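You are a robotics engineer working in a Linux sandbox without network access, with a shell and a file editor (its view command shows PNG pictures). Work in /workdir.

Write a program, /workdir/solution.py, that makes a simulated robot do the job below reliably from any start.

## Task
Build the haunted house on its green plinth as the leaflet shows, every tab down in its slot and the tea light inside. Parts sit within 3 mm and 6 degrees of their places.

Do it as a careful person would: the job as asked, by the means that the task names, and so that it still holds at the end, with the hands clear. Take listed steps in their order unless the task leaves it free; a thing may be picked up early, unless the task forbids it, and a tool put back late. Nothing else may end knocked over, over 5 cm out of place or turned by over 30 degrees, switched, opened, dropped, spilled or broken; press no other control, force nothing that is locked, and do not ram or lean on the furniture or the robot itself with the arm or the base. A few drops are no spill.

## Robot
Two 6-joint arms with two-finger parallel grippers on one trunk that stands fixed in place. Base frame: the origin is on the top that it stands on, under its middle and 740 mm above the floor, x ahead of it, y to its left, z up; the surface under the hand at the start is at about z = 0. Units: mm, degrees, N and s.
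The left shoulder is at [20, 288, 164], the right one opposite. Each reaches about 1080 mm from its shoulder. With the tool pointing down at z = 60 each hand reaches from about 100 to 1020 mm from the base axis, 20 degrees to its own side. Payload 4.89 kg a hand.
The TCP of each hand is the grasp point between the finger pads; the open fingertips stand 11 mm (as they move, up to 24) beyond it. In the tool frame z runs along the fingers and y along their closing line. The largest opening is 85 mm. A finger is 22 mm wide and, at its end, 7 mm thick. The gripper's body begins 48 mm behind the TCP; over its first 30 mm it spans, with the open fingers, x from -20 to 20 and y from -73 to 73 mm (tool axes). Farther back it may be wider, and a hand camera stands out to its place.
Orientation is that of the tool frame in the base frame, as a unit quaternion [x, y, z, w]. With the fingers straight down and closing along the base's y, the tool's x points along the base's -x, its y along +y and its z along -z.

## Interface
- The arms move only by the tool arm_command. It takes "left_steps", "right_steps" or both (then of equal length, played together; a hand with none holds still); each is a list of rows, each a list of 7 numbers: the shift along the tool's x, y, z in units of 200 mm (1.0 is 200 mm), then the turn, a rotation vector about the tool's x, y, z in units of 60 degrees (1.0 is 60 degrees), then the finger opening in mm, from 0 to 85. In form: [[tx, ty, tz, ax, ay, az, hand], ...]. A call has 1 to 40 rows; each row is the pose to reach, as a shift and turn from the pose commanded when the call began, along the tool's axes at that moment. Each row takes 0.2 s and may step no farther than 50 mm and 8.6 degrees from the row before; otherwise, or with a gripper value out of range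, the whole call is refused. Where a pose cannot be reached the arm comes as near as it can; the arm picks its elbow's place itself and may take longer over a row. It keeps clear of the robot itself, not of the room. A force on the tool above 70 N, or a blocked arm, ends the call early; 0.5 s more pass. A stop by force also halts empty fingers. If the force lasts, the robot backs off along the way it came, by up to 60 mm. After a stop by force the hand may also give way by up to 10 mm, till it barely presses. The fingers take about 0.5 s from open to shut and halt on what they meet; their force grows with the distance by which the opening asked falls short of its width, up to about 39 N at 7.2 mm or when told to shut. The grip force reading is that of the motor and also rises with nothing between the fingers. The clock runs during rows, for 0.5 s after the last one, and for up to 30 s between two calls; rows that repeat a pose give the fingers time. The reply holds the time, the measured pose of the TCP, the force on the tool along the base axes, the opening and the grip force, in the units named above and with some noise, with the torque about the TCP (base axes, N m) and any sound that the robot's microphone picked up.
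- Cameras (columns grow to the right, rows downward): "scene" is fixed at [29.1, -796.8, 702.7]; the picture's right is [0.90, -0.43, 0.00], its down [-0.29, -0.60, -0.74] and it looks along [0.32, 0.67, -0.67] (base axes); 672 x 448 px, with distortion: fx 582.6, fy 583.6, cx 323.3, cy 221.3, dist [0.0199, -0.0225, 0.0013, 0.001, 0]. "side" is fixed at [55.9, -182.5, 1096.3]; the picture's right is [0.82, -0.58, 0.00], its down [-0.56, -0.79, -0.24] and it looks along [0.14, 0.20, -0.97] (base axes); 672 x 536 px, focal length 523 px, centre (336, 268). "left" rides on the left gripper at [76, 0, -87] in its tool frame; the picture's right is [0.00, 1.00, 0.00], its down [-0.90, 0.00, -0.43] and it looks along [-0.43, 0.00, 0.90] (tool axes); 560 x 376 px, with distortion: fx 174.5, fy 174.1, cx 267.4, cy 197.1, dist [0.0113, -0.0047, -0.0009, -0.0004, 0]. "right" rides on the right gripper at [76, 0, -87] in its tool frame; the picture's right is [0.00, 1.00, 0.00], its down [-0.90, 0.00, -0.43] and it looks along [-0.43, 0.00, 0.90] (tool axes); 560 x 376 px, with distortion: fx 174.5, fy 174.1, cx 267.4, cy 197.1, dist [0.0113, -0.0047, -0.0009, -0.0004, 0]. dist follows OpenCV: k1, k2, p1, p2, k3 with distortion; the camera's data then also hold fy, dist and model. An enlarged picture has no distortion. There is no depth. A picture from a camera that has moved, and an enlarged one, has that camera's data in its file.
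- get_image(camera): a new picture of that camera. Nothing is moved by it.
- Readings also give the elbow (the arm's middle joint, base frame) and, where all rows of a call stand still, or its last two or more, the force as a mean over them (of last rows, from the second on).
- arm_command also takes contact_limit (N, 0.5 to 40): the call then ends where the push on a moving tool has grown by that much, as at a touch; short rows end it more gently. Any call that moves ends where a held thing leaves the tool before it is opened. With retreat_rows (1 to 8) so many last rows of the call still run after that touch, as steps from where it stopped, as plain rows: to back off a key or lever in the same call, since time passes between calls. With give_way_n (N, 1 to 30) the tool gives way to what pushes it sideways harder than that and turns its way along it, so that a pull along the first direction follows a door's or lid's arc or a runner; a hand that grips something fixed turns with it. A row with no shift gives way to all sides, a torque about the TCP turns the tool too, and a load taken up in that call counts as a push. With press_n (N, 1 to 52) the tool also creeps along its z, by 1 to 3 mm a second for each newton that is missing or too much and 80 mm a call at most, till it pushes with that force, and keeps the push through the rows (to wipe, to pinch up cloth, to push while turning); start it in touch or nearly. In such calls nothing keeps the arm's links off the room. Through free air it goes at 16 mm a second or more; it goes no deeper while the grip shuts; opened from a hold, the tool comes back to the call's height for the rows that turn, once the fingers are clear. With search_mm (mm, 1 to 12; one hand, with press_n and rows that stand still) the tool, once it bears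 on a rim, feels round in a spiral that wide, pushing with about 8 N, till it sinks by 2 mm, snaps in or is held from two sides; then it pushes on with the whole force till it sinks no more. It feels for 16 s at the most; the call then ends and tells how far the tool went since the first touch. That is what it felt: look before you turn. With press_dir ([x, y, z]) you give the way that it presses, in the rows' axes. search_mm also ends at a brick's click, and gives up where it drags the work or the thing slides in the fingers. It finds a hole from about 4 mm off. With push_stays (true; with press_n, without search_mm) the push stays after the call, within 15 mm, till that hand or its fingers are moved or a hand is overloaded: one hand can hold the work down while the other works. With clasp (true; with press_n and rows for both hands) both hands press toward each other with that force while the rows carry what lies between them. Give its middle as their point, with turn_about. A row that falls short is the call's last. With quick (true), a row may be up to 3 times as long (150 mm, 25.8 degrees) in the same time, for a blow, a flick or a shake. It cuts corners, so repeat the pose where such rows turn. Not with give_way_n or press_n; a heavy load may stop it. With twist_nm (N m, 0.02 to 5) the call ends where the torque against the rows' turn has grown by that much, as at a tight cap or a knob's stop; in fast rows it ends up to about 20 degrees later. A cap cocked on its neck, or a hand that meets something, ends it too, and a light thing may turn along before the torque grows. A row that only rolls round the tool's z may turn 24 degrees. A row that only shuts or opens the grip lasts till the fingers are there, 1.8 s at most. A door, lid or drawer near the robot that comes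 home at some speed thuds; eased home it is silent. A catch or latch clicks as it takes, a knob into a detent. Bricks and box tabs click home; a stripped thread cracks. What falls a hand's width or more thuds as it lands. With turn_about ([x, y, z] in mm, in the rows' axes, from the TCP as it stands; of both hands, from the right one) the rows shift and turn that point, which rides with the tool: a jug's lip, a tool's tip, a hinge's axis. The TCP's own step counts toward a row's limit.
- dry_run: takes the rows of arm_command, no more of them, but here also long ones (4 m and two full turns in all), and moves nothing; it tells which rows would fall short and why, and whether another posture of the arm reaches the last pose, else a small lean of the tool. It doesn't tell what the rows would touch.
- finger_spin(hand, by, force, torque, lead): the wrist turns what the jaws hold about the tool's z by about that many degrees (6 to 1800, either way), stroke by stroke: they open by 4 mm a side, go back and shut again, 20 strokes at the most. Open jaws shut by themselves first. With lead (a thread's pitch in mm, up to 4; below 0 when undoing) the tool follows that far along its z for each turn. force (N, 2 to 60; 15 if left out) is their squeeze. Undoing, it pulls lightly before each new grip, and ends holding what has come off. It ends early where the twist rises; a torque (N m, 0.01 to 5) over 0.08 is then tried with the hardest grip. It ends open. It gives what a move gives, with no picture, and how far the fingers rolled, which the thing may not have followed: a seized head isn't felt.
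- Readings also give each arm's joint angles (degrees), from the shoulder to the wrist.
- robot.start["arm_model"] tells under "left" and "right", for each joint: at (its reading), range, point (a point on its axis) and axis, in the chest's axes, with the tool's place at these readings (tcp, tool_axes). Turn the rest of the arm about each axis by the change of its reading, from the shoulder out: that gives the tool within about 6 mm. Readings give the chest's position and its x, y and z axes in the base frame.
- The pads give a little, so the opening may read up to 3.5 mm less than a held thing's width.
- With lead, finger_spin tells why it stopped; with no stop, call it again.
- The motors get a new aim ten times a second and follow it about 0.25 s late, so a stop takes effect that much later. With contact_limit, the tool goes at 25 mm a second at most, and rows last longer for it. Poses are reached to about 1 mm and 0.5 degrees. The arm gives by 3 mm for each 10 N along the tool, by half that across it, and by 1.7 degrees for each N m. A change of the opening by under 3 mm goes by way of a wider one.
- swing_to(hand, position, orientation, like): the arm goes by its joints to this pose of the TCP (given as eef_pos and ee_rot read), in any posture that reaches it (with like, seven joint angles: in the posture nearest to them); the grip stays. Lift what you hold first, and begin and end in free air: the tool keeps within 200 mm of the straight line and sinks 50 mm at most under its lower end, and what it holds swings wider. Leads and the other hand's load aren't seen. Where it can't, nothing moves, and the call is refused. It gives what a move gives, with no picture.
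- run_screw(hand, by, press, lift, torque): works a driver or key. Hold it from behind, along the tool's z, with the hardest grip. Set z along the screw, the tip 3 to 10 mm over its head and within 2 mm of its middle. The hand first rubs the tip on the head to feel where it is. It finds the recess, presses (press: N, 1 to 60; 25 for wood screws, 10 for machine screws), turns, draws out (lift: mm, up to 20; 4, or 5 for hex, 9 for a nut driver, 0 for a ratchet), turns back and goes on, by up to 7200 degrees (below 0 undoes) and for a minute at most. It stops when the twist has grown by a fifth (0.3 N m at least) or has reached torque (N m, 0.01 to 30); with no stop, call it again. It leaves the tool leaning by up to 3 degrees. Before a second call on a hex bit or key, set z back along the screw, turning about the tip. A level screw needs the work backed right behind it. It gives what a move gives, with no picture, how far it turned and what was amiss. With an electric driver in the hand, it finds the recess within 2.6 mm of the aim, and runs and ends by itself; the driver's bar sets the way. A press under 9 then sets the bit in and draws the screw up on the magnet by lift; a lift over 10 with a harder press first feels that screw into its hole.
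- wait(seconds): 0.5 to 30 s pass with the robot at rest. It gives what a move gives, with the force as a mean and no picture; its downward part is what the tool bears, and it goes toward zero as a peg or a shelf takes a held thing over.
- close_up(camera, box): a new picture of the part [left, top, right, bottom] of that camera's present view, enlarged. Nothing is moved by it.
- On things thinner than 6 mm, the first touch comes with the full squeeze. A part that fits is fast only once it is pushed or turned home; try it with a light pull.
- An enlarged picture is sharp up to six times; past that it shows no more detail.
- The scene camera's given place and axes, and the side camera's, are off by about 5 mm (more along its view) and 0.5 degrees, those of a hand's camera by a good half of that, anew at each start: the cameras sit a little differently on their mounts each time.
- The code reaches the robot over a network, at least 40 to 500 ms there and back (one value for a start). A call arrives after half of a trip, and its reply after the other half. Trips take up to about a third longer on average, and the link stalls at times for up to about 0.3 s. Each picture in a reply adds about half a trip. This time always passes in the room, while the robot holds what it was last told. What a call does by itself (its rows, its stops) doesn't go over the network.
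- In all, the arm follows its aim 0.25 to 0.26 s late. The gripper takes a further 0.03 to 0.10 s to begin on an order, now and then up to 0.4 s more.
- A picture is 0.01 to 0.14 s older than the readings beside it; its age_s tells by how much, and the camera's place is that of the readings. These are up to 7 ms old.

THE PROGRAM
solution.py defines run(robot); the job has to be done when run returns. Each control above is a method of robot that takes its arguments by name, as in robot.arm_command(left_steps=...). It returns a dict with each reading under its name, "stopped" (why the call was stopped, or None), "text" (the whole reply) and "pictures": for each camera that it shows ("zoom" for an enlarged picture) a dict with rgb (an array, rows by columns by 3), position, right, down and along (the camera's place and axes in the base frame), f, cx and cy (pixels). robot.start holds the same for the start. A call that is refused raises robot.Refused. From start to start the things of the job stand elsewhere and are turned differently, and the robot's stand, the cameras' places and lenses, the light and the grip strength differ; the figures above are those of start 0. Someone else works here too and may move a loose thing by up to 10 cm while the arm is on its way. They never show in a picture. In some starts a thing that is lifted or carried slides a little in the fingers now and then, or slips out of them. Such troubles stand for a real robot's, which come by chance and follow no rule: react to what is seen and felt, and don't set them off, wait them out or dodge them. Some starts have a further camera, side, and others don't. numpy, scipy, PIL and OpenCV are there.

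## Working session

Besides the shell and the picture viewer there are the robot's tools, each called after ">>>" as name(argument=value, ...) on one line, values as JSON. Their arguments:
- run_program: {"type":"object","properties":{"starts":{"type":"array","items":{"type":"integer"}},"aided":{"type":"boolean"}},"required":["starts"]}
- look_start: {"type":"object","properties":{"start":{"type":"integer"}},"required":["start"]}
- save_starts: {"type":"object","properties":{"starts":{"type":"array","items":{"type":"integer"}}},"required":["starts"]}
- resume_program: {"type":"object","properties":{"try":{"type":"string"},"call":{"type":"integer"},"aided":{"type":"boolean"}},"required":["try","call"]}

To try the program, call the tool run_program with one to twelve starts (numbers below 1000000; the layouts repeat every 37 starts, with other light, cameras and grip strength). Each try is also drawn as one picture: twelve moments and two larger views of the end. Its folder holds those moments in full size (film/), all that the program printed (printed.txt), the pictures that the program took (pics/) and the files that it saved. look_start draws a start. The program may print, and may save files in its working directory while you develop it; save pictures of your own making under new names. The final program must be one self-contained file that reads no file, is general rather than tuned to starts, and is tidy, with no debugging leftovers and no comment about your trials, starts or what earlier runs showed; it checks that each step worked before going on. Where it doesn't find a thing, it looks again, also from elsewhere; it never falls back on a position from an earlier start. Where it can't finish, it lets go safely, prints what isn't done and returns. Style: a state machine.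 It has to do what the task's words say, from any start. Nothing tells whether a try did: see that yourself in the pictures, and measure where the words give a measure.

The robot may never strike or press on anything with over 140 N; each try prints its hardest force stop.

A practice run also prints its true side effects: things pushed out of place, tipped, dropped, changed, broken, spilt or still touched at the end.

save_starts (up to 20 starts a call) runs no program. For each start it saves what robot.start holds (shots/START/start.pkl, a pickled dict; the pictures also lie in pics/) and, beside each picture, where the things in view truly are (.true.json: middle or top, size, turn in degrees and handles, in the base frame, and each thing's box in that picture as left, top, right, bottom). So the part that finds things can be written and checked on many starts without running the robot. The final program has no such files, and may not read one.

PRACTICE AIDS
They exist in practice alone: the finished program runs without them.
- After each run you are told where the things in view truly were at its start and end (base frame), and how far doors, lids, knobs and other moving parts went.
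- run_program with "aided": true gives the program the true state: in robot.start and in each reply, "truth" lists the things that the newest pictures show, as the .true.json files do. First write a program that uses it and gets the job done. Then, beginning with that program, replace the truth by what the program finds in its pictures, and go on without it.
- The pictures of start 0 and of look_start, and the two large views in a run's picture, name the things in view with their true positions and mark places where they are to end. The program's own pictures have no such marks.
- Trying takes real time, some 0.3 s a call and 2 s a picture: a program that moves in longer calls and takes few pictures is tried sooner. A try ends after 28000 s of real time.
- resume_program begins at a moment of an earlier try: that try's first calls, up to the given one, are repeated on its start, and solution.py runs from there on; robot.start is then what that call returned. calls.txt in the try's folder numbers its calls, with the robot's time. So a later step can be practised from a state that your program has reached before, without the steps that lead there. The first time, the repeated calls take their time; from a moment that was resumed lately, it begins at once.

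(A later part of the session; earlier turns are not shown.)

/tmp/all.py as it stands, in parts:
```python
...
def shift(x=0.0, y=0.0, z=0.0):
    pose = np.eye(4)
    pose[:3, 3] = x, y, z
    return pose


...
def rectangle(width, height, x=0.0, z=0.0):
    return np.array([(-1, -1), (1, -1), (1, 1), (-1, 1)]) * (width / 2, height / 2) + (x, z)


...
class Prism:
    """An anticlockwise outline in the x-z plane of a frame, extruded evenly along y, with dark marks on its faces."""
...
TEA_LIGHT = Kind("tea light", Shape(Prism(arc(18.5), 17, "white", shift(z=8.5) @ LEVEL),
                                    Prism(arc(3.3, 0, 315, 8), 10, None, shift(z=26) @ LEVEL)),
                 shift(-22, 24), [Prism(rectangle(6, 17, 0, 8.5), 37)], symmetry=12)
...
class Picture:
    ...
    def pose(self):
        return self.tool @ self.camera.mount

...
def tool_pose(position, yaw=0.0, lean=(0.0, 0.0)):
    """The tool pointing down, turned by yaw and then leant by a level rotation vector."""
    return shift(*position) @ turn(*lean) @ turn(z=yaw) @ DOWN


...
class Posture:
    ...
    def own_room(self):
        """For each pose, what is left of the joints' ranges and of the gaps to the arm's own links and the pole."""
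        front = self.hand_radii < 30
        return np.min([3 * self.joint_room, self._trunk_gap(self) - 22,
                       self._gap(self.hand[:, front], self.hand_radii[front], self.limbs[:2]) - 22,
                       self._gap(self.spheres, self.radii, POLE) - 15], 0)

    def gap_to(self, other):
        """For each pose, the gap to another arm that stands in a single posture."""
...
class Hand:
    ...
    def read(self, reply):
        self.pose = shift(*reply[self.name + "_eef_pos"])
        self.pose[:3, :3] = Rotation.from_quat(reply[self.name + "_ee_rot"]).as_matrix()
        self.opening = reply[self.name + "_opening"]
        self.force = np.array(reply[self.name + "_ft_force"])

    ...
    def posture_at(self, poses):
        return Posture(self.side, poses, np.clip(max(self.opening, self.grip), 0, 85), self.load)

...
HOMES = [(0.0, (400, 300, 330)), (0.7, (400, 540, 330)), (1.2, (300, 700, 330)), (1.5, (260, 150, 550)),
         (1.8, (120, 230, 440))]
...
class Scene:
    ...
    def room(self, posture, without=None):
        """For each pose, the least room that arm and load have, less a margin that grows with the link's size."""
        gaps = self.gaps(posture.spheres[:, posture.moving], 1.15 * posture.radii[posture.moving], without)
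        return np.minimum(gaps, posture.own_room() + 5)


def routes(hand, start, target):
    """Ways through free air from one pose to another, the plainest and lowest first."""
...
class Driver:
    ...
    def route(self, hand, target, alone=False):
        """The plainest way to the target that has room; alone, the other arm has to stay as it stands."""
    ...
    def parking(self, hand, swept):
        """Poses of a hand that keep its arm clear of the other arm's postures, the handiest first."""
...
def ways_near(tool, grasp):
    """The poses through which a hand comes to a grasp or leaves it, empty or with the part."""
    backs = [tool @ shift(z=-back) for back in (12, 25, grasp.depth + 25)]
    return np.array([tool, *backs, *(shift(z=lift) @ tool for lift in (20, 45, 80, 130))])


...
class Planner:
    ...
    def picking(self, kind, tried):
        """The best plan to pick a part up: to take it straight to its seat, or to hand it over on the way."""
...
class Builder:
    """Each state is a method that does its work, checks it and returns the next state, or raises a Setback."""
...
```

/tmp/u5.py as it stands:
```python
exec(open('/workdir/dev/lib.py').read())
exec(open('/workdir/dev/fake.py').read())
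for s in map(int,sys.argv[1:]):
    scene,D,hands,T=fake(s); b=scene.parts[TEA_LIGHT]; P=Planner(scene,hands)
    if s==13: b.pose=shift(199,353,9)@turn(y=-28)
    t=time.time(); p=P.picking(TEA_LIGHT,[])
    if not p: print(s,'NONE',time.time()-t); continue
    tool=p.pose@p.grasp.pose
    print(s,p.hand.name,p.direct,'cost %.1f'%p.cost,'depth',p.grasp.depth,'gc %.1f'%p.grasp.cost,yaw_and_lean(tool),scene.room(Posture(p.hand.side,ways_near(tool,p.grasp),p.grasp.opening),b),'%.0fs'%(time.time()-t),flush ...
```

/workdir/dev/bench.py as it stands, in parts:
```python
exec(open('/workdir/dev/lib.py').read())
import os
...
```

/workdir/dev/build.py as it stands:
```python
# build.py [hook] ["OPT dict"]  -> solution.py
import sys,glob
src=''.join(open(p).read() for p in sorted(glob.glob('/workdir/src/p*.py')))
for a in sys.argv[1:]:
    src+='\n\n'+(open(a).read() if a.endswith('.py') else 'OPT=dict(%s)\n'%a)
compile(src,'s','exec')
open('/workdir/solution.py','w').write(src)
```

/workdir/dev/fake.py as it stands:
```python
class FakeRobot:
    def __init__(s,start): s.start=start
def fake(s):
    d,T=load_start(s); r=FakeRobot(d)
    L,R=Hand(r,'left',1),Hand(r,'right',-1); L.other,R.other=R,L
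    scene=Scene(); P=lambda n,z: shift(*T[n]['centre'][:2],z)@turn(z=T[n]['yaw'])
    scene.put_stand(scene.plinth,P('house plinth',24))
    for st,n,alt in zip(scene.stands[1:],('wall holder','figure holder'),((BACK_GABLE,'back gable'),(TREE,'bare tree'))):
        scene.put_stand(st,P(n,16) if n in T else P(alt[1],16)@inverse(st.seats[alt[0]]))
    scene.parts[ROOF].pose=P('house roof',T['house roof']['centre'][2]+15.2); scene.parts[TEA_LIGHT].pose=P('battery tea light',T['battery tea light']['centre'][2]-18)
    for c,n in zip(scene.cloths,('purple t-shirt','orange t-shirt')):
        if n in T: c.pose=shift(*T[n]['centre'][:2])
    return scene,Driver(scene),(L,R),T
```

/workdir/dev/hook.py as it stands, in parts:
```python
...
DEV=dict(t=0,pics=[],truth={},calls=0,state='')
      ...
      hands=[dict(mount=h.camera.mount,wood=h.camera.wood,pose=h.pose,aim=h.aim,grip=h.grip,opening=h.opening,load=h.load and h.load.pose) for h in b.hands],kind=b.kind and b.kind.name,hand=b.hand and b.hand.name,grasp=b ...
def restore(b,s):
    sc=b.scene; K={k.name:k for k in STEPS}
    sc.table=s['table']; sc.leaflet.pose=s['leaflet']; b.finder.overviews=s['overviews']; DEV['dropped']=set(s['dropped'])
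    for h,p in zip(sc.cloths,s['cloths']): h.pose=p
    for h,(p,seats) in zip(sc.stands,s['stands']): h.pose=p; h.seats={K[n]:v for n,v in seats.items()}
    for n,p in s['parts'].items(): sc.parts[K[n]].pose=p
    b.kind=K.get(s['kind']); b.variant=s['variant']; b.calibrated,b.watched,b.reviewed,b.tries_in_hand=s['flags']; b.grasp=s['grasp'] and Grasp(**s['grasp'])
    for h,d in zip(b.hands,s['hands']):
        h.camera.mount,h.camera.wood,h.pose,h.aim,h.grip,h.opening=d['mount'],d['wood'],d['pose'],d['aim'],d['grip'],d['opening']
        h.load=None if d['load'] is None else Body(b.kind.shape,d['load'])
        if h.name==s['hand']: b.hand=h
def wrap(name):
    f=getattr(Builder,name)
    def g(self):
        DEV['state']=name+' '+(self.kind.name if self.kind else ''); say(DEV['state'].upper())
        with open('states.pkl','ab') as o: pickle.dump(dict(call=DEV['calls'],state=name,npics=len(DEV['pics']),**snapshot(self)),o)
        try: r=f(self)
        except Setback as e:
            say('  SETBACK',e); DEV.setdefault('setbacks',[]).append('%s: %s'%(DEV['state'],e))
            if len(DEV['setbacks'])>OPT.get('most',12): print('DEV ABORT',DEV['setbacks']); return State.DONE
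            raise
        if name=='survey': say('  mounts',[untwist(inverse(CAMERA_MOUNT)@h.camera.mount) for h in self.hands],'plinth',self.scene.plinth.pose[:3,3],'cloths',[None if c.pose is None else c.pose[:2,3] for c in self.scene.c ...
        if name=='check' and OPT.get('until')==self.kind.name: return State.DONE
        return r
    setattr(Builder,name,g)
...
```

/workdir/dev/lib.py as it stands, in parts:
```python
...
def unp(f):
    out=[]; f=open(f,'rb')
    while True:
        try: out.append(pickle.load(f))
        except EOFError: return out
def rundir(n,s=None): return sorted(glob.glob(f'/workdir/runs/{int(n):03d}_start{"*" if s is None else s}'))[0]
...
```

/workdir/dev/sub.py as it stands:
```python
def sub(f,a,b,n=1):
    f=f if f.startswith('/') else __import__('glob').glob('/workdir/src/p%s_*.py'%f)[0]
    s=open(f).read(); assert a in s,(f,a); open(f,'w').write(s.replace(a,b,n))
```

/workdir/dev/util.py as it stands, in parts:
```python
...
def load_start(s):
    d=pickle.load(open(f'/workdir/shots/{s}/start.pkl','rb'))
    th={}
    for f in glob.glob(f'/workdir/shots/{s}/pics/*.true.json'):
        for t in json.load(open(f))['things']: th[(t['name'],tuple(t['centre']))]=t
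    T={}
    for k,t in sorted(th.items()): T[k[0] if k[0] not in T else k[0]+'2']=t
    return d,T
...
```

View /tmp/a.png

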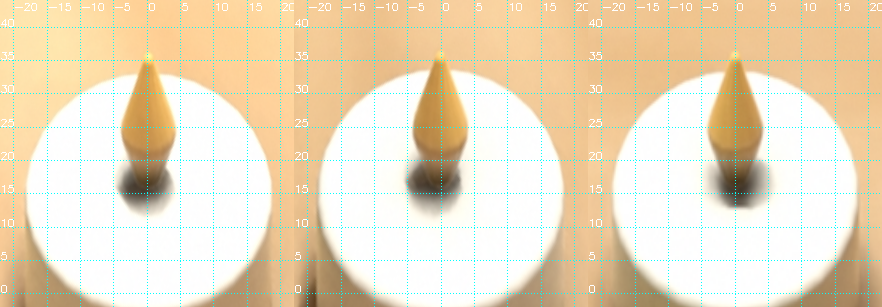

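```bash
cd /workdir; export OMP_NUM_THREADS=1; python3 - <<'E'
import sys; sys.path.insert(0,'/workdir/dev')
from sub import sub
sub('2','''shift(-22, 24), [Prism(rectangle(6, 17, 0, 8.5), 37)], symmetry=12)''','''shift(-22, 24), [Prism(rectangle(6, 17, 0, 8.5), 37), Prism(rectangle(4, 6, 0, 24.5), 7.5)],
                 symmetry=12)''')
E
sed -i "s/'depth',p.grasp.depth/'w',p.grasp.width,'tip',(p.grasp.pose@shift(z=fingertip(p.grasp.width)))[:3,3],'depth %.1f'%p.grasp.depth/" /tmp/u5.py
(python3 /tmp/u5.py 6 10 13 0 > /tmp/o1 2>&1 &) ; python3 /tmp/u5.py 34 16 24 28; sleep 3; cat /tmp/o1
```

```text
34 right True cost 9.2 w 7.5 tip [-7.15  0.   24.86] depth 8.6 gc 4.7 (np.float64(158.99999999999997), array([ 5.38, 14.  ])) [ 2.18  4.54  8.02 12.04 10.09 26.88 39.81 40.  ] 37s
16 right True cost 7.8 w 7.5 tip [ 5.86  0.   19.31] depth 10.6 gc 4.5 (np.float64(176.00000000000003), array([ 1.05, 14.96])) [ 7.6  11.16 16.9  20.41 17.63 30.28 40.   40.  ] 42s
24 right True cost 7.8 w 7.5 tip [ 8.18  0.   21.  ] depth 12.6 gc 4.6 (np.float64(-168.00000000000003), array([-3.12, 14.67])) [ 7.58  9.16  9.67 13.52 13.86 24.65 24.79  2.44] 24s
28 left True cost 4.7 w 37.0 tip [ 0.52  0.   10.43] depth 20.5 gc 3.2 (np.float64(44.99999999999998), array([-10.61,  10.61])) [10.58 22.17 22.27 22.33 21.03 22.21 22.21 22.21] 4s
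6 right True cost 7.3 w 7.5 tip [ 7.67  0.   22.93] depth 10.6 gc 4.5 (np.float64(161.00000000000003), array([ 4.88, 14.18])) [ 8.11 10.71 11.61 16.   15.28 29.55 40.   40.  ] 29s
10 right True cost 8.3 w 37.0 tip [ 1.04  0.   12.36] depth 18.5 gc 3.7 (np.float64(167.99999999999997), array([ 3.12, 14.67])) [ 5.    5.65  8.81 16.45 11.93 18.73 19.27 16.46] 28s
13 left True cost 5.7 w 7.5 tip [-1.06  0.   23.44] depth 8.3 gc 3.6 (np.float64(-50.2777062134742), array([37.76, -1.22])) [ 9.23  9.28 11.01 15.66 11.73 15.79 35.31 37.65] 15s
0 left True cost 3.5 w 37.0 tip [-0.  0. 10.] depth 21.0 gc 3.2 (np.float64(-31.00000000000001), array([-0., -0.])) [11.78 19.04 27.33 28.59 24.1  28.59 40.   40.  ] 2s
```

```bash
cd /workdir; python3 dev/build.py dev/hook.py "until='tea light',most=4"
```

```text
(no output)
```

>>> run_program(starts=[34,6,13,24])

```text
start 34: the program ran to its end; ended at 740 s after 124 calls; force stops 0; side effects: none; picture: runs/019_start34/film.png
truly, at the start (base frame, mm): house plinth middle [344.0, 19.0, 15.0], turned 177.0 degrees; back gable middle [300.0, 398.0, 67.0], turned -90.0 degrees; side wall middle [226.0, 397.0, 44.0], turned -90.0 degrees; door gable middle [301.0, 278.0, 67.0], turned -90.0 degrees; bare tree middle [310.0, -315.0, 54.0], turned -90.0 degrees; ghost figure middle [310.0, -398.0, 41.0], turned -90.0 degrees; gravestone middle [236.0, -400.0, 32.0], turned -90.0 degrees; picket fence middle [236.0, -318.0, 27.0], turned -90.0 degrees; side wall middle [227.0, 277.0, 44.0], turned -90.0 degrees; battery tea light middle [180.0, 383.0, 18.0], turned -111.0 degrees; house roof middle [171.0, -198.0, 48.0], turned -77.0 degrees; haunted house leaflet middle [605.0, 38.0, 133.0], turned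 -85.0 degrees; purple t-shirt middle [482.0, -405.0, 36.0], its own corners (two of the hem, then the upper outer ends) [[482.0, -325.0, 2.0], [493.0, -398.0, 2.0], [390.0, -452.0, 1.0], [565.0, -350.0, 1.0]], the middle of its top edge [469.0, -487.0, 5.0], 19% lying open; orange t-shirt middle [478.0, 425.0, 36.0], its own corners (two of the hem, then the upper outer ends) [[478.0, 345.0, 2.0], [467.0, 418.0, 2.0], [570.0, 472.0, 1.0], [395.0, 370.0, 1.0]], the middle of its top edge [491.0, 507.0, 5.0], 20% lying open; figure holder middle [273.0, -280.0, 8.0], turned -90.0 degrees; wall holder middle [264.0, 298.0, 8.0], turned -90.0 degrees
truly, at the end (base frame, mm): house plinth middle [344.0, 19.0, 15.0], turned 177.0 degrees; back gable middle [300.0, 398.0, 67.0], turned -90.0 degrees; side wall middle [226.0, 397.0, 44.0], turned -90.0 degrees; door gable middle [301.0, 278.0, 67.0], turned -90.0 degrees; bare tree middle [310.0, -315.0, 54.0], turned -90.0 degrees; ghost figure middle [310.0, -398.0, 41.0], turned -90.0 degrees; gravestone middle [236.0, -400.0, 32.0], turned -90.0 degrees; picket fence middle [236.0, -318.0, 27.0], turned -90.0 degrees; side wall middle [227.0, 277.0, 44.0], turned -90.0 degrees; battery tea light middle [180.0, 383.0, 18.0], turned -111.0 degrees; house roof middle [171.0, -198.0, 48.0], turned -77.0 degrees; purple t-shirt middle [482.0, -405.0, 36.0], its own corners (two of the hem, then the upper outer ends) [[482.0, -325.0, 2.0], [493.0, -398.0, 2.0], [390.0, -452.0, 1.0], [565.0, -350.0, 1.0]], the middle of its top edge [469.0, -487.0, 5.0], 19% lying open; orange t-shirt middle [478.0, 425.0, 36.0], its own corners (two of the hem, then the upper outer ends) [[478.0, 345.0, 2.0], [467.0, 418.0, 2.0], [570.0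, 472.0, 1.0], [395.0, 370.0, 1.0]], the middle of its top edge [491.0, 507.0, 5.0], 20% lying open; figure holder middle [273.0, -280.0, 8.0], turned -90.0 degrees; wall holder middle [264.0, 298.0, 8.0], turned -90.0 degrees; haunted house leaflet middle [605.0, 38.0, 133.0], turned -85.0 degrees
Not done: tea light, back gable, left side wall, right side wall, door gable, roof, ghost, tree, fence, gravestone (the hand did not get to it).
setbacks: ['locate tea light: it was not found']

start 6: the program ran to its end; ended at 222 s after 76 calls; force stops 0; side effects: none; picture: runs/019_start6/film.png
truly, at the start (base frame, mm): house plinth middle [366.0, 33.0, 15.0], turned -12.0 degrees; back gable middle [310.0, 400.0, 67.0], turned -90.0 degrees; side wall middle [236.0, 400.0, 44.0], turned -90.0 degrees; door gable middle [310.0, 280.0, 67.0], turned -90.0 degrees; bare tree middle [310.0, -315.0, 54.0], turned -90.0 degrees; ghost figure middle [310.0, -398.0, 41.0], turned -90.0 degrees; gravestone middle [236.0, -400.0, 32.0], turned -90.0 degrees; picket fence middle [236.0, -318.0, 27.0], turned -90.0 degrees; side wall middle [236.0, 280.0, 44.0], turned -90.0 degrees; battery tea light middle [184.0, 383.0, 18.0], turned -139.0 degrees; house roof middle [179.0, -169.0, 48.0], turned 117.0 degrees; purple t-shirt middle [482.0, -405.0, 36.0], its own corners (two of the hem, then the upper outer ends) [[482.0, -325.0, 2.0], [493.0, -398.0, 2.0], [390.0, -452.0, 1.0], [565.0, -350.0, 1.0]], the middle of its top edge [469.0, -487.0, 5.0], 19% lying open; haunted house leaflet middle [626.0, -17.0, 133.0], turned -89.0 degrees; orange t-shirt middle [478.0, 425.0, 36.0], its own corners (two of the hem, then the upper outer ends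) [[478.0, 345.0, 2.0], [467.0, 418.0, 2.0], [570.0, 472.0, 1.0], [395.0, 370.0, 1.0]], the middle of its top edge [491.0, 507.0, 5.0], 20% lying open; figure holder middle [273.0, -280.0, 8.0], turned -90.0 degrees; wall holder middle [273.0, 300.0, 8.0], turned -90.0 degrees
truly, at the end (base frame, mm): house plinth middle [366.0, 33.0, 15.0], turned -12.0 degrees; back gable middle [310.0, 400.0, 67.0], turned -90.0 degrees; side wall middle [236.0, 400.0, 44.0], turned -90.0 degrees; door gable middle [310.0, 280.0, 67.0], turned -90.0 degrees; bare tree middle [310.0, -315.0, 54.0], turned -90.0 degrees; ghost figure middle [310.0, -398.0, 41.0], turned -90.0 degrees; gravestone middle [236.0, -400.0, 32.0], turned -90.0 degrees; picket fence middle [236.0, -318.0, 27.0], turned -90.0 degrees; side wall middle [236.0, 280.0, 44.0], turned -90.0 degrees; battery tea light middle [350.0, 61.0, 42.0], turned 64.0 degrees; house roof middle [179.0, -169.0, 48.0], turned 117.0 degrees; wall holder middle [273.0, 300.0, 8.0], turned -90.0 degrees; haunted house leaflet middle [626.0, -17.0, 133.0], turned -89.0 degrees; figure holder middle [273.0, -280.0, 8.0], turned -90.0 degrees; orange t-shirt middle [478.0, 425.0, 36.0], its own corners (two of the hem, then the upper outer ends) [[478.0, 345.0, 2.0], [467.0, 418.0, 2.0], [570.0, 472.0, 1.0], [395.0, 370.0, 1.0]], the middle of its top edge [491.0, 507.0, 5.0], 20% lying open
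setbacks: []

start 13: the program ran to its end; ended at 363 s after 119 calls; force stops 0; side effects: none; picture: runs/019_start13/film.png
truly, at the start (base frame, mm): house plinth middle [226.0, 18.0, 15.0], turned 164.0 degrees; back gable middle [310.0, 400.0, 67.0], turned -90.0 degrees; side wall middle [236.0, 400.0, 44.0], turned -90.0 degrees; door gable middle [310.0, 280.0, 67.0], turned -90.0 degrees; bare tree middle [310.0, -315.0, 54.0], turned -90.0 degrees; ghost figure middle [310.0, -398.0, 41.0], turned -90.0 degrees; gravestone middle [236.0, -400.0, 32.0], turned -90.0 degrees; picket fence middle [236.0, -318.0, 27.0], turned -90.0 degrees; side wall middle [236.0, 280.0, 44.0], turned -90.0 degrees; battery tea light middle [191.0, 353.0, 25.0], turned 5.0 degrees; house roof middle [323.0, -197.0, 48.0], turned -19.0 degrees; haunted house leaflet middle [618.0, 42.0, 133.0], turned -91.0 degrees; purple t-shirt middle [482.0, -405.0, 36.0], its own corners (two of the hem, then the upper outer ends) [[482.0, -325.0, 2.0], [493.0, -398.0, 2.0], [390.0, -452.0, 1.0], [565.0, -350.0, 1.0]], the middle of its top edge [469.0, -487.0, 5.0], 19% lying open; orange t-shirt middle [478.0, 425.0, 36.0], its own corners (two of the hem, then the upper outer ends) [[478.0, 345.0, 2.0], [467.0, 418.0, 2.0], [570.0, 472.0, 1.0], [395.0, 370.0, 1.0]], the middle of its top edge [491.0, 507.0, 5.0], 20% lying open; figure holder middle [273.0, -280.0, 8.0], turned -90.0 degrees; wall holder middle [273.0, 300.0, 8.0], turned -90.0 degrees
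truly, at the end (base frame, mm): house plinth middle [226.0, 18.0, 15.0], turned 164.0 degrees; back gable middle [311.0, 400.0, 67.0], turned -90.0 degrees; side wall middle [237.0, 400.0, 44.0], turned -90.0 degrees; door gable middle [310.0, 280.0, 67.0], turned -90.0 degrees; bare tree middle [310.0, -315.0, 54.0], turned -90.0 degrees; ghost figure middle [310.0, -398.0, 41.0], turned -90.0 degrees; gravestone middle [236.0, -400.0, 32.0], turned -90.0 degrees; picket fence middle [236.0, -318.0, 27.0], turned -90.0 degrees; side wall middle [236.0, 280.0, 44.0], turned -90.0 degrees; battery tea light middle [241.0, -11.0, 42.0], turned 10.0 degrees; house roof middle [323.0, -197.0, 48.0], turned -19.0 degrees; figure holder middle [273.0, -280.0, 8.0], turned -90.0 degrees; wall holder middle [273.0, 300.0, 8.0], turned -90.0 degrees; haunted house leaflet middle [618.0, 42.0, 133.0], turned -91.0 degrees; purple t-shirt middle [482.0, -405.0, 36.0], its own corners (two of the hem, then the upper outer ends) [[482.0, -325.0, 2.0], [493.0, -398.0, 2.0], [390.0, -452.0, 1.0], [565.0, -350.0, 1.0]], the middle of its top edge [469.0, -487.0, 5.0], 19% lying open
setbacks: ['pick tea light: the fingers did not get hold of it']

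start 24: the program ran to its end; ended at 175 s after 51 calls; force stops 0; side effects: none; picture: runs/019_start24/film.png
truly, at the start (base frame, mm): house plinth middle [362.0, 19.0, 15.0], turned -1.0 degrees; back gable middle [312.0, 391.0, 67.0], turned -91.0 degrees; side wall middle [238.0, 393.0, 44.0], turned -91.0 degrees; door gable middle [309.0, 271.0, 67.0], turned -91.0 degrees; bare tree middle [310.0, -315.0, 54.0], turned -90.0 degrees; ghost figure middle [310.0, -398.0, 41.0], turned -90.0 degrees; gravestone middle [236.0, -400.0, 32.0], turned -90.0 degrees; picket fence middle [236.0, -318.0, 27.0], turned -90.0 degrees; side wall middle [235.0, 273.0, 44.0], turned -91.0 degrees; battery tea light middle [191.0, 424.0, 18.0], turned -48.0 degrees; house roof middle [356.0, -170.0, 48.0], turned -1.0 degrees; purple t-shirt middle [482.0, -405.0, 36.0], its own corners (two of the hem, then the upper outer ends) [[482.0, -325.0, 2.0], [493.0, -398.0, 2.0], [390.0, -452.0, 1.0], [565.0, -350.0, 1.0]], the middle of its top edge [469.0, -487.0, 5.0], 19% lying open; haunted house leaflet middle [604.0, -35.0, 133.0], turned -85.0 degrees; orange t-shirt middle [478.0, 425.0, 36.0], its own corners (two of the hem, then the upper outer ends) [[478.0, 345.0, 2.0], [467.0, 418.0, 2.0], [570.0, 472.0, 1.0], [395.0, 370.0, 1.0]], the middle of its top edge [491.0, 507.0, 5.0], 20% lying open; wall holder middle [273.0, 292.0, 8.0], turned -91.0 degrees; figure holder middle [273.0, -280.0, 8.0], turned -90.0 degrees
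truly, at the end (base frame, mm): house plinth middle [362.0, 19.0, 15.0], turned -1.0 degrees; back gable middle [312.0, 391.0, 67.0], turned -91.0 degrees; side wall middle [238.0, 393.0, 44.0], turned -91.0 degrees; door gable middle [309.0, 271.0, 67.0], turned -91.0 degrees; bare tree middle [310.0, -315.0, 54.0], turned -90.0 degrees; ghost figure middle [310.0, -398.0, 41.0], turned -90.0 degrees; gravestone middle [236.0, -400.0, 32.0], turned -90.0 degrees; picket fence middle [236.0, -318.0, 27.0], turned -90.0 degrees; side wall middle [235.0, 273.0, 44.0], turned -91.0 degrees; battery tea light middle [191.0, 424.0, 18.0], turned -48.0 degrees; house roof middle [356.0, -170.0, 48.0], turned -1.0 degrees; purple t-shirt middle [482.0, -405.0, 36.0], its own corners (two of the hem, then the upper outer ends) [[482.0, -325.0, 2.0], [493.0, -398.0, 2.0], [390.0, -452.0, 1.0], [565.0, -350.0, 1.0]], the middle of its top edge [469.0, -487.0, 5.0], 19% lying open; orange t-shirt middle [478.0, 425.0, 36.0], its own corners (two of the hem, then the upper outer ends) [[478.0, 345.0, 2.0], [467.0, 418.0, 2.0], [570.0, 472.0, 1.0], [395.0, 370.0, 1.0]], the middle of its top edge [491.0, 507.0, 5.0], 20% lying open; wall holder middle [273.0, 292.0, 8.0], turned -91.0 degrees; figure holder middle [273.0, -280.0, 8.0], turned -90.0 degrees; haunted house leaflet middle [604.0, -35.0, 133.0], turned -85.0 degrees
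Not done: tea light, back gable, left side wall, right side wall, door gable, roof, ghost, tree, fence, gravestone (the hand did not get to it).
setbacks: []
```

```bash
cd /workdir; for s in 34 24 13 6; do echo "== $s"; sed -n '/LOCATE/,$p' runs/019_start$s/log.txt | grep -v "fit plinth\|find plinth\|find holder\|find roof" | cut -c1-230 | head -26; done
```

```text
== 34
  122 c43 LOCATE TEA LIGHT
  140 c47     fit tea light [16, 17] sup 0.53/0.29 n238 at [181.3 384.5  -0.7] yaw -67.9 tilt 0.4 d [ 6.7 -0.1  2.4 -0.3 -1.9 -1.8]
  140 c47   SETBACK it was not found
  140 c47 RECOVER TEA LIGHT
  176 c63     find tea light 18-23 sup 0.72/0.48 n336 at [179.9 383.9  16.5] yaw -67.1 tilt 0.7 moved 7.8 0.6s
  176 c63 LOCATE TEA LIGHT
  198 c67     fit tea light [24, 25] sup 0.64/0.39 n242 at [180.  382.5   1.3] yaw -66.5 tilt 0.6 d [ 1.6 -0.4  0.4 -0.4 -0.4  0.6]
  198 c67 PICK TEA LIGHT
  198 c67   picking right direct cost 9.0 w7 o25 d10 tcp [ 1.3  0.  46.6] along [ 0.26  0.   -0.97] at [179. 382.  48.] lean 15 27.3s
  239 c72       ! dry_run {} None right hand would fall short: row 1 (row 1: the arm would meet the robot's body; short by 5.0 mm and 0.0 degrees; another posture of the arm reaches the last pose)
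  239 c72 PICK TEA LIGHT
  239 c72   picking right direct cost 15.0 w7 o25 d10 tcp [ 1.3  0.  46.6] along [ 0.26  0.   -0.97] at [179. 382.  48.] lean 15 28.2s
  270 c75       ! dry_run {} None right hand would fall short: row 1 (row 1: the arm would meet the robot's body; short by 5.0 mm and 0.0 degrees; another posture of the arm reaches the last pose)
  270 c75 PICK TEA LIGHT
  270 c75   picking right direct cost 21.0 w7 o25 d10 tcp [ 1.3  0.  46.6] along [ 0.26  0.   -0.97] at [179. 382.  48.] lean 15 28.6s
  302 c78       ! dry_run {} None right hand would fall short: row 1 (row 1: the arm would meet the robot's body; short by 5.0 mm and 0.0 degrees; another posture of the arm reaches the last pose)
  302 c78 PICK TEA LIGHT
  302 c78   picking right direct cost 27.0 w7 o25 d10 tcp [ 1.3  0.  46.6] along [ 0.26  0.   -0.97] at [179. 382.  48.] lean 15 27.9s
  332 c81       ! dry_run {} None right hand would fall short: row 1 (row 1: the arm would meet the robot's body; short by 5.0 mm and 0.0 degrees; another posture of the arm reaches the last pose)
  332 c81 PICK TEA LIGHT
  332 c81   picking right direct cost 33.0 w7 o25 d10 tcp [ 1.3  0.  46.6] along [ 0.26  0.   -0.97] at [179. 382.  48.] lean 15 27.8s
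  363 c84       ! dry_run {} None right hand would fall short: row 1 (row 1: the arm would meet the robot's body; short by 5.0 mm and 0.0 degrees; another posture of the arm reaches the last pose)
  363 c84 PICK TEA LIGHT
  363 c84   picking right direct cost 39.0 w7 o25 d10 tcp [ 1.3  0.  46.6] along [ 0.26  0.   -0.97] at [179. 382.  48.] lean 15 27.4s
  393 c87       ! dry_run {} None right hand would fall short: row 1 (row 1: the arm would meet the robot's body; short by 5.0 mm and 0.0 degrees; another posture of the arm reaches the last pose)
  393 c87 PICK TEA LIGHT
== 24
  115 c43 LOCATE TEA LIGHT
  139 c49     fit tea light [16, 17] sup 0.76/0.54 n229 at [191.1 424.1  -0. ] yaw -94.8 tilt 1.8 d [-2.  -3.4 -1.  -0.6  1.9  0.6]
  139 c49 PICK TEA LIGHT
  139 c49   picking right direct cost 6.7 w7 o53 d12 tcp [ 4.9  0.  42.8] along [-0.26  0.   -0.97] at [194. 421.  43.] lean 13 12.4s
  139 c49 PICK TEA LIGHT
  139 c49   picking right direct cost 12.7 w7 o53 d12 tcp [-4.9  0.  42.8] along [ 0.26  0.   -0.97] at [194. 421.  43.] lean 13 22.9s
  139 c49 PICK TEA LIGHT
  139 c49   picking right direct cost 18.7 w7 o53 d12 tcp [ 4.9  0.  42.8] along [-0.26  0.   -0.97] at [194. 421.  43.] lean 13 22.9s
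  139 c49 PICK TEA LIGHT
  139 c49   picking right direct cost 24.7 w7 o53 d12 tcp [ 4.9  0.  42.8] along [-0.26  0.   -0.97] at [194. 421.  43.] lean 13 23.5s
  139 c49 PICK TEA LIGHT
  139 c49   picking right direct cost 30.7 w7 o53 d12 tcp [ 4.9  0.  42.8] along [-0.26  0.   -0.97] at [194. 421.  43.] lean 13 25.1s
  139 c49 PICK TEA LIGHT
  139 c49   picking right direct cost 36.7 w7 o53 d12 tcp [ 4.9  0.  42.8] along [-0.26  0.   -0.97] at [194. 421.  43.] lean 13 24.0s
  139 c49 PICK TEA LIGHT
  139 c49   picking right direct cost 42.7 w7 o53 d12 tcp [ 4.9  0.  42.8] along [-0.26  0.   -0.97] at [194. 421.  43.] lean 13 23.1s
  139 c49 PICK TEA LIGHT
  139 c49   picking right direct cost 48.7 w7 o53 d12 tcp [ 4.9  0.  42.8] along [-0.26  0.   -0.97] at [194. 421.  43.] lean 13 24.8s
  139 c49 PICK TEA LIGHT
  139 c49   picking right direct cost 54.7 w7 o53 d12 tcp [ 4.9  0.  42.8] along [-0.26  0.   -0.97] at [194. 421.  43.] lean 13 23.6s
  139 c49 PICK TEA LIGHT
  139 c49   picking right direct cost 60.7 w7 o53 d12 tcp [ 4.9  0.  42.8] along [-0.26  0.   -0.97] at [194. 421.  43.] lean 13 24.2s
  139 c49 PICK TEA LIGHT
  139 c49   picking right direct cost 66.7 w7 o53 d12 tcp [ 4.9  0.  42.8] along [-0.26  0.   -0.97] at [194. 421.  43.] lean 13 23.5s
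  139 c49 PICK TEA LIGHT
  139 c49   picking right direct cost 72.7 w7 o53 d12 tcp [-4.9  0.  42.8] along [ 0.26  0.   -0.97] at [194. 421.  43.] lean 13 23.7s
== 13
  138 c45 LOCATE TEA LIGHT
  159 c51     fit tea light [16, 17] sup 0.77/0.49 n242 at [199.8 353.2   8.9] yaw -54.4 tilt 28.9 d [ 0.5 -0.8  0.5 -3.1 -7.4  0.8]
  159 c51 PICK TEA LIGHT
  159 c51   picking left direct cost 5.7 w7 o53 d8 tcp [-16.2   0.   40.7] along [ 0.71  0.   -0.71] at [189. 340.  49.] lean 33 11.8s
  178 c53       ! dry_run {} None every row is in reach
  178 c54     fit tea light [18] sup 0.81/0.53 n124 at [199.5 352.8   8.9] yaw 125.8 tilt 28.5 d [-0.1  0.4  0.2  0.  -0.6 -0. ]
  188 c59      shut left 0.5 F [ 0.8 -0.2 15.1] [ 0.2 -0.5  0.2]
  192 c61   SETBACK the fingers did not get hold of it
  192 c61 RECOVER TEA LIGHT
  250 c84     find tea light 19-27 sup 0.87/0.58 n610 at [191.6 358.7  22.5] yaw -53.3 tilt 27.3 moved 5.7 1.0s
  250 c84 LOCATE TEA LIGHT
  275 c89     fit tea light [28, 29] sup 0.88/0.62 n245 at [198.3 358.6   8.8] yaw -55.1 tilt 26.6 d [-0.1 -0.3  0.3 -0.6  0.5 -2.1]
  275 c89 PICK TEA LIGHT
  275 c89   picking right direct cost 6.5 w7 o50 d9 tcp [-11.2   0.   44. ] along [ 0.5   0.   -0.87] at [188. 354.  53.] lean 11 16.6s
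  275 c89 PICK TEA LIGHT
  275 c89   picking right direct cost 7.7 w37 o55 d17 tcp [-13.3   0.   31.5] along [ 0.5   0.   -0.87] at [196. 360.  43.] lean 5 23.8s
  275 c89 PICK TEA LIGHT
  275 c89   picking left direct cost 8.2 w7 o25 d7 tcp [16.   0.  41.8] along [-0.87  0.   -0.5 ] at [182. 343.  47.] lean 60 28.7s
  310 c91       ! dry_run {} None every row is in reach
  310 c92     fit tea light [30] sup 0.87/0.59 n95 at [198.7 358.7   8.3] yaw -83.1 tilt 26.5 d [-0.   0.1 -0.6 -0.1 -0.2 -0.1]
  322 c99      shut left 8.6 F [ 0.2 -0.2  0.2] [1.7 0.1 0.1]
  325 c100 CARRY TEA LIGHT
  338 c105     fit tea light [31, 32] sup 0.83/0.69 n110 at [239.8 -14.5 108.1] yaw 105.5 tilt 119.3 d [-0.3 -0.5  0.  -0.4  0.9 -0.8]
  338 c105 LOWER TEA LIGHT
  345 c109     fit tea light [33, 34] sup 0.82/0.61 n109 at [241.9 -14.2  76.6] yaw 102.7 tilt 121.2 d [ 0.1 -0.   0.   0.1  0.1 -0. ]
  345 c109 SEAT TEA LIGHT
== 6
  128 c44 LOCATE TEA LIGHT
  146 c48     fit tea light [16, 17] sup 0.72/0.50 n248 at [184.  383.2   0.3] yaw -95.0 tilt 0.7 d [-0.3 -1.7 -3.5 -1.2  0.5 -3. ]
  146 c48 PICK TEA LIGHT
  146 c48   picking right direct cost 6.8 w7 o25 d10 tcp [ 5.4  0.  44.8] along [-0.26  0.   -0.97] at [189. 385.  45.] lean 14 17.4s
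  173 c52       ! dry_run {} None every row is in reach
  173 c53     fit tea light [18] sup 0.82/0.57 n50 at [183.4 382.8   0.2] yaw 25.0 tilt 0.8 d [-0.6 -0.1 -0.   0.1  0.  -0. ]
  182 c58      shut right 8.2 F [-0.1 -0.1  0. ] [ 0.7 -0.1 -0.5]
  184 c59 CARRY TEA LIGHT
  203 c65     fit tea light [19, 20] sup 0.85/0.55 n153 at [347.5  59.1 104.7] yaw -131.8 tilt 163.7 d [ 0.8  0.  -0.2 -0.1 -1.3  0. ]
  203 c65 LOWER TEA LIGHT
  209 c69     fit tea light [21, 22] sup 0.89/0.58 n153 at [350.1  60.5  76.2] yaw -131.9 tilt 166.0 d [-0.1 -0.   0.3 -0.1 -0.1  0.1]
  209 c69 SEAT TEA LIGHT
  213 c70      {} off [-0.97 -0.13  7.8  -0.11  0.28  0.06] F [ 0.3  0.4 -0.6] open 8.2
  215 c71      {} off [-0.1   0.39  8.2  -0.11  0.28  0.06] F [ 0.2  0.4 -1.2] open 8.2
  217 c72      {'press_n': 4} off [-0.53  0.17  0.01  0.04  0.34  0.04] F [-0.6 -0.5  3.9] open 8.2
  217 c72 RELEASE TEA LIGHT
  221 c74 CHECK TEA LIGHT
  221 c76     fit tea light [23, 24] sup 0.87/0.63 n170 at [350.6  61.4  24.6] yaw -131.7 tilt 0.9 d [-0.6  0.7  0.2  0.9  0.3  0.2]
```

```bash
cd /workdir; cat > dev/off.py <<'E'
exec(open('/workdir/dev/lib.py').read())
exec(open('/workdir/dev/fake.py').read())
_h=open('/workdir/dev/hook.py').read(); DEV={}
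exec(_h[_h.index('def restore'):_h.index('def wrap(')])
def at(run,start,call,state=None):
    b=Builder(FakeRobot(load_start(0)[0]))
    restore(b,[s for s in unp(rundir(run,start)+'/states.pkl') if s['call']==call and state in (None,s['state'])][0]); return b
E
cat > /tmp/v6.py <<'E'
exec(open('/workdir/dev/off.py').read())
b=at(19,24,49,'pick'); print([h.pose[:3,3] for h in b.hands])
p=b.planner.picking(TEA_LIGHT,[]); hand=p.hand; tool=p.pose@p.grasp.pose; hand.grip=p.grasp.opening
pre=tool@shift(z=-p.grasp.depth-25)
for way in routes(hand,hand.aim,pre):
    po=hand.posture_at(way); print(len(way),b.scene.room(po).round(),po.own_room().min())
way=b.driver.route(hand,pre); print(way is not None)
if way is not None:
    swept=hand.posture_at(np.array([*way,*ways_near(tool,p.grasp)]))
    for c,pl in HOMES: print(pl,swept.gap_to(hand.other.posture_at(tool_pose(pl))).round())
    P=b.driver.parking(hand.other,swept); print(len(P),[b.driver.route(hand.other,q,True) is not None for q in P[:12]])
E
python3 /tmp/v6.py
```

```text
[array([260.4, 381.7, 160.2]), array([276.9,  24.5, 180.7])]
12 [40. 40. 40. 40. 40. 32. 19. 28. 19.  3. -6. 20.] 38.35861612820068
22 [40. 40. 40. 40. 40. 40. 40. 40. 40. 40. 40. 40. 40. 40. 40. 23. 40. 40. 40. 40. 32. 20.] 18.170309723859003
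49 [40. 40. 40. 40. 40. 40. 40. 40. 40. 40. 40. 40. 40. 40. 40. 40. 40. 40. 40. 40. 40. 40. 40. 40. 40. 40. 40. 40. 40. 40. 40. 40. 40. 40. 40. 40. 40. 40. 40. 40. 40. 32.
 23. 40. 40. 40. 40. 32. 20.] 18.170309723859003
49 [40. 40. 40. 40. 40. 40. 40. 40. 40. 40. 40. 40. 40. 40. 40. 40. 40. 40. 40. 40. 40. 40. 40. 40. 40. 40. 40. 40. 40. 40. 40. 40. 40. 40. 40. 40. 40. 40. 40. 40. 40. 40.
 23. 40. 40. 40. 40. 32. 20.] 18.170309723859003
True
(400, 300, 330) [100. 100. 100. 100. 100. 100. 100.  91.  66.  34.   3. -26. -51. -50. -35. -38. -24.   0.  -8.   3.   7.  14.  34.  26.  19.  14.  23.  16.   9.  -5.]
(400, 540, 330) [100. 100. 100. 100. 100. 100. 100. 100.  88.  63.  40.  22.  12.  13.  25.  22.  29.  17.  -7. -22. -34. -30. -21. -26. -30. -30. -30. -33. -36. -16.]
(300, 700, 330) [100. 100. 100. 100. 100. 100.  85.  58.  35.  16.  -7. -20. -31. -53. -49. -35. -43. -49. -58. -64. -60. -68. -67. -66. -61. -68. -63. -67. -66. -66.]
(260, 150, 550) [ 86.  63.  47.  33.  20. -11. -35. -34. -26. -31. -39. -24. -21. -41. -21.   0.  19.  42.  49.  47.  48.  42.  35.  36.  38.  42.  34.  37.  39.  38.]
(120, 230, 440) [100. 100. 100. 100. 100. 100. 100.  86.  63.  44.  26.  13.  -3. -18. -23.  -9.   3.  21.  27.  41.  48.  42.  35.  36.  38.  42.  34.  37.  39.  28.]
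0 []
```

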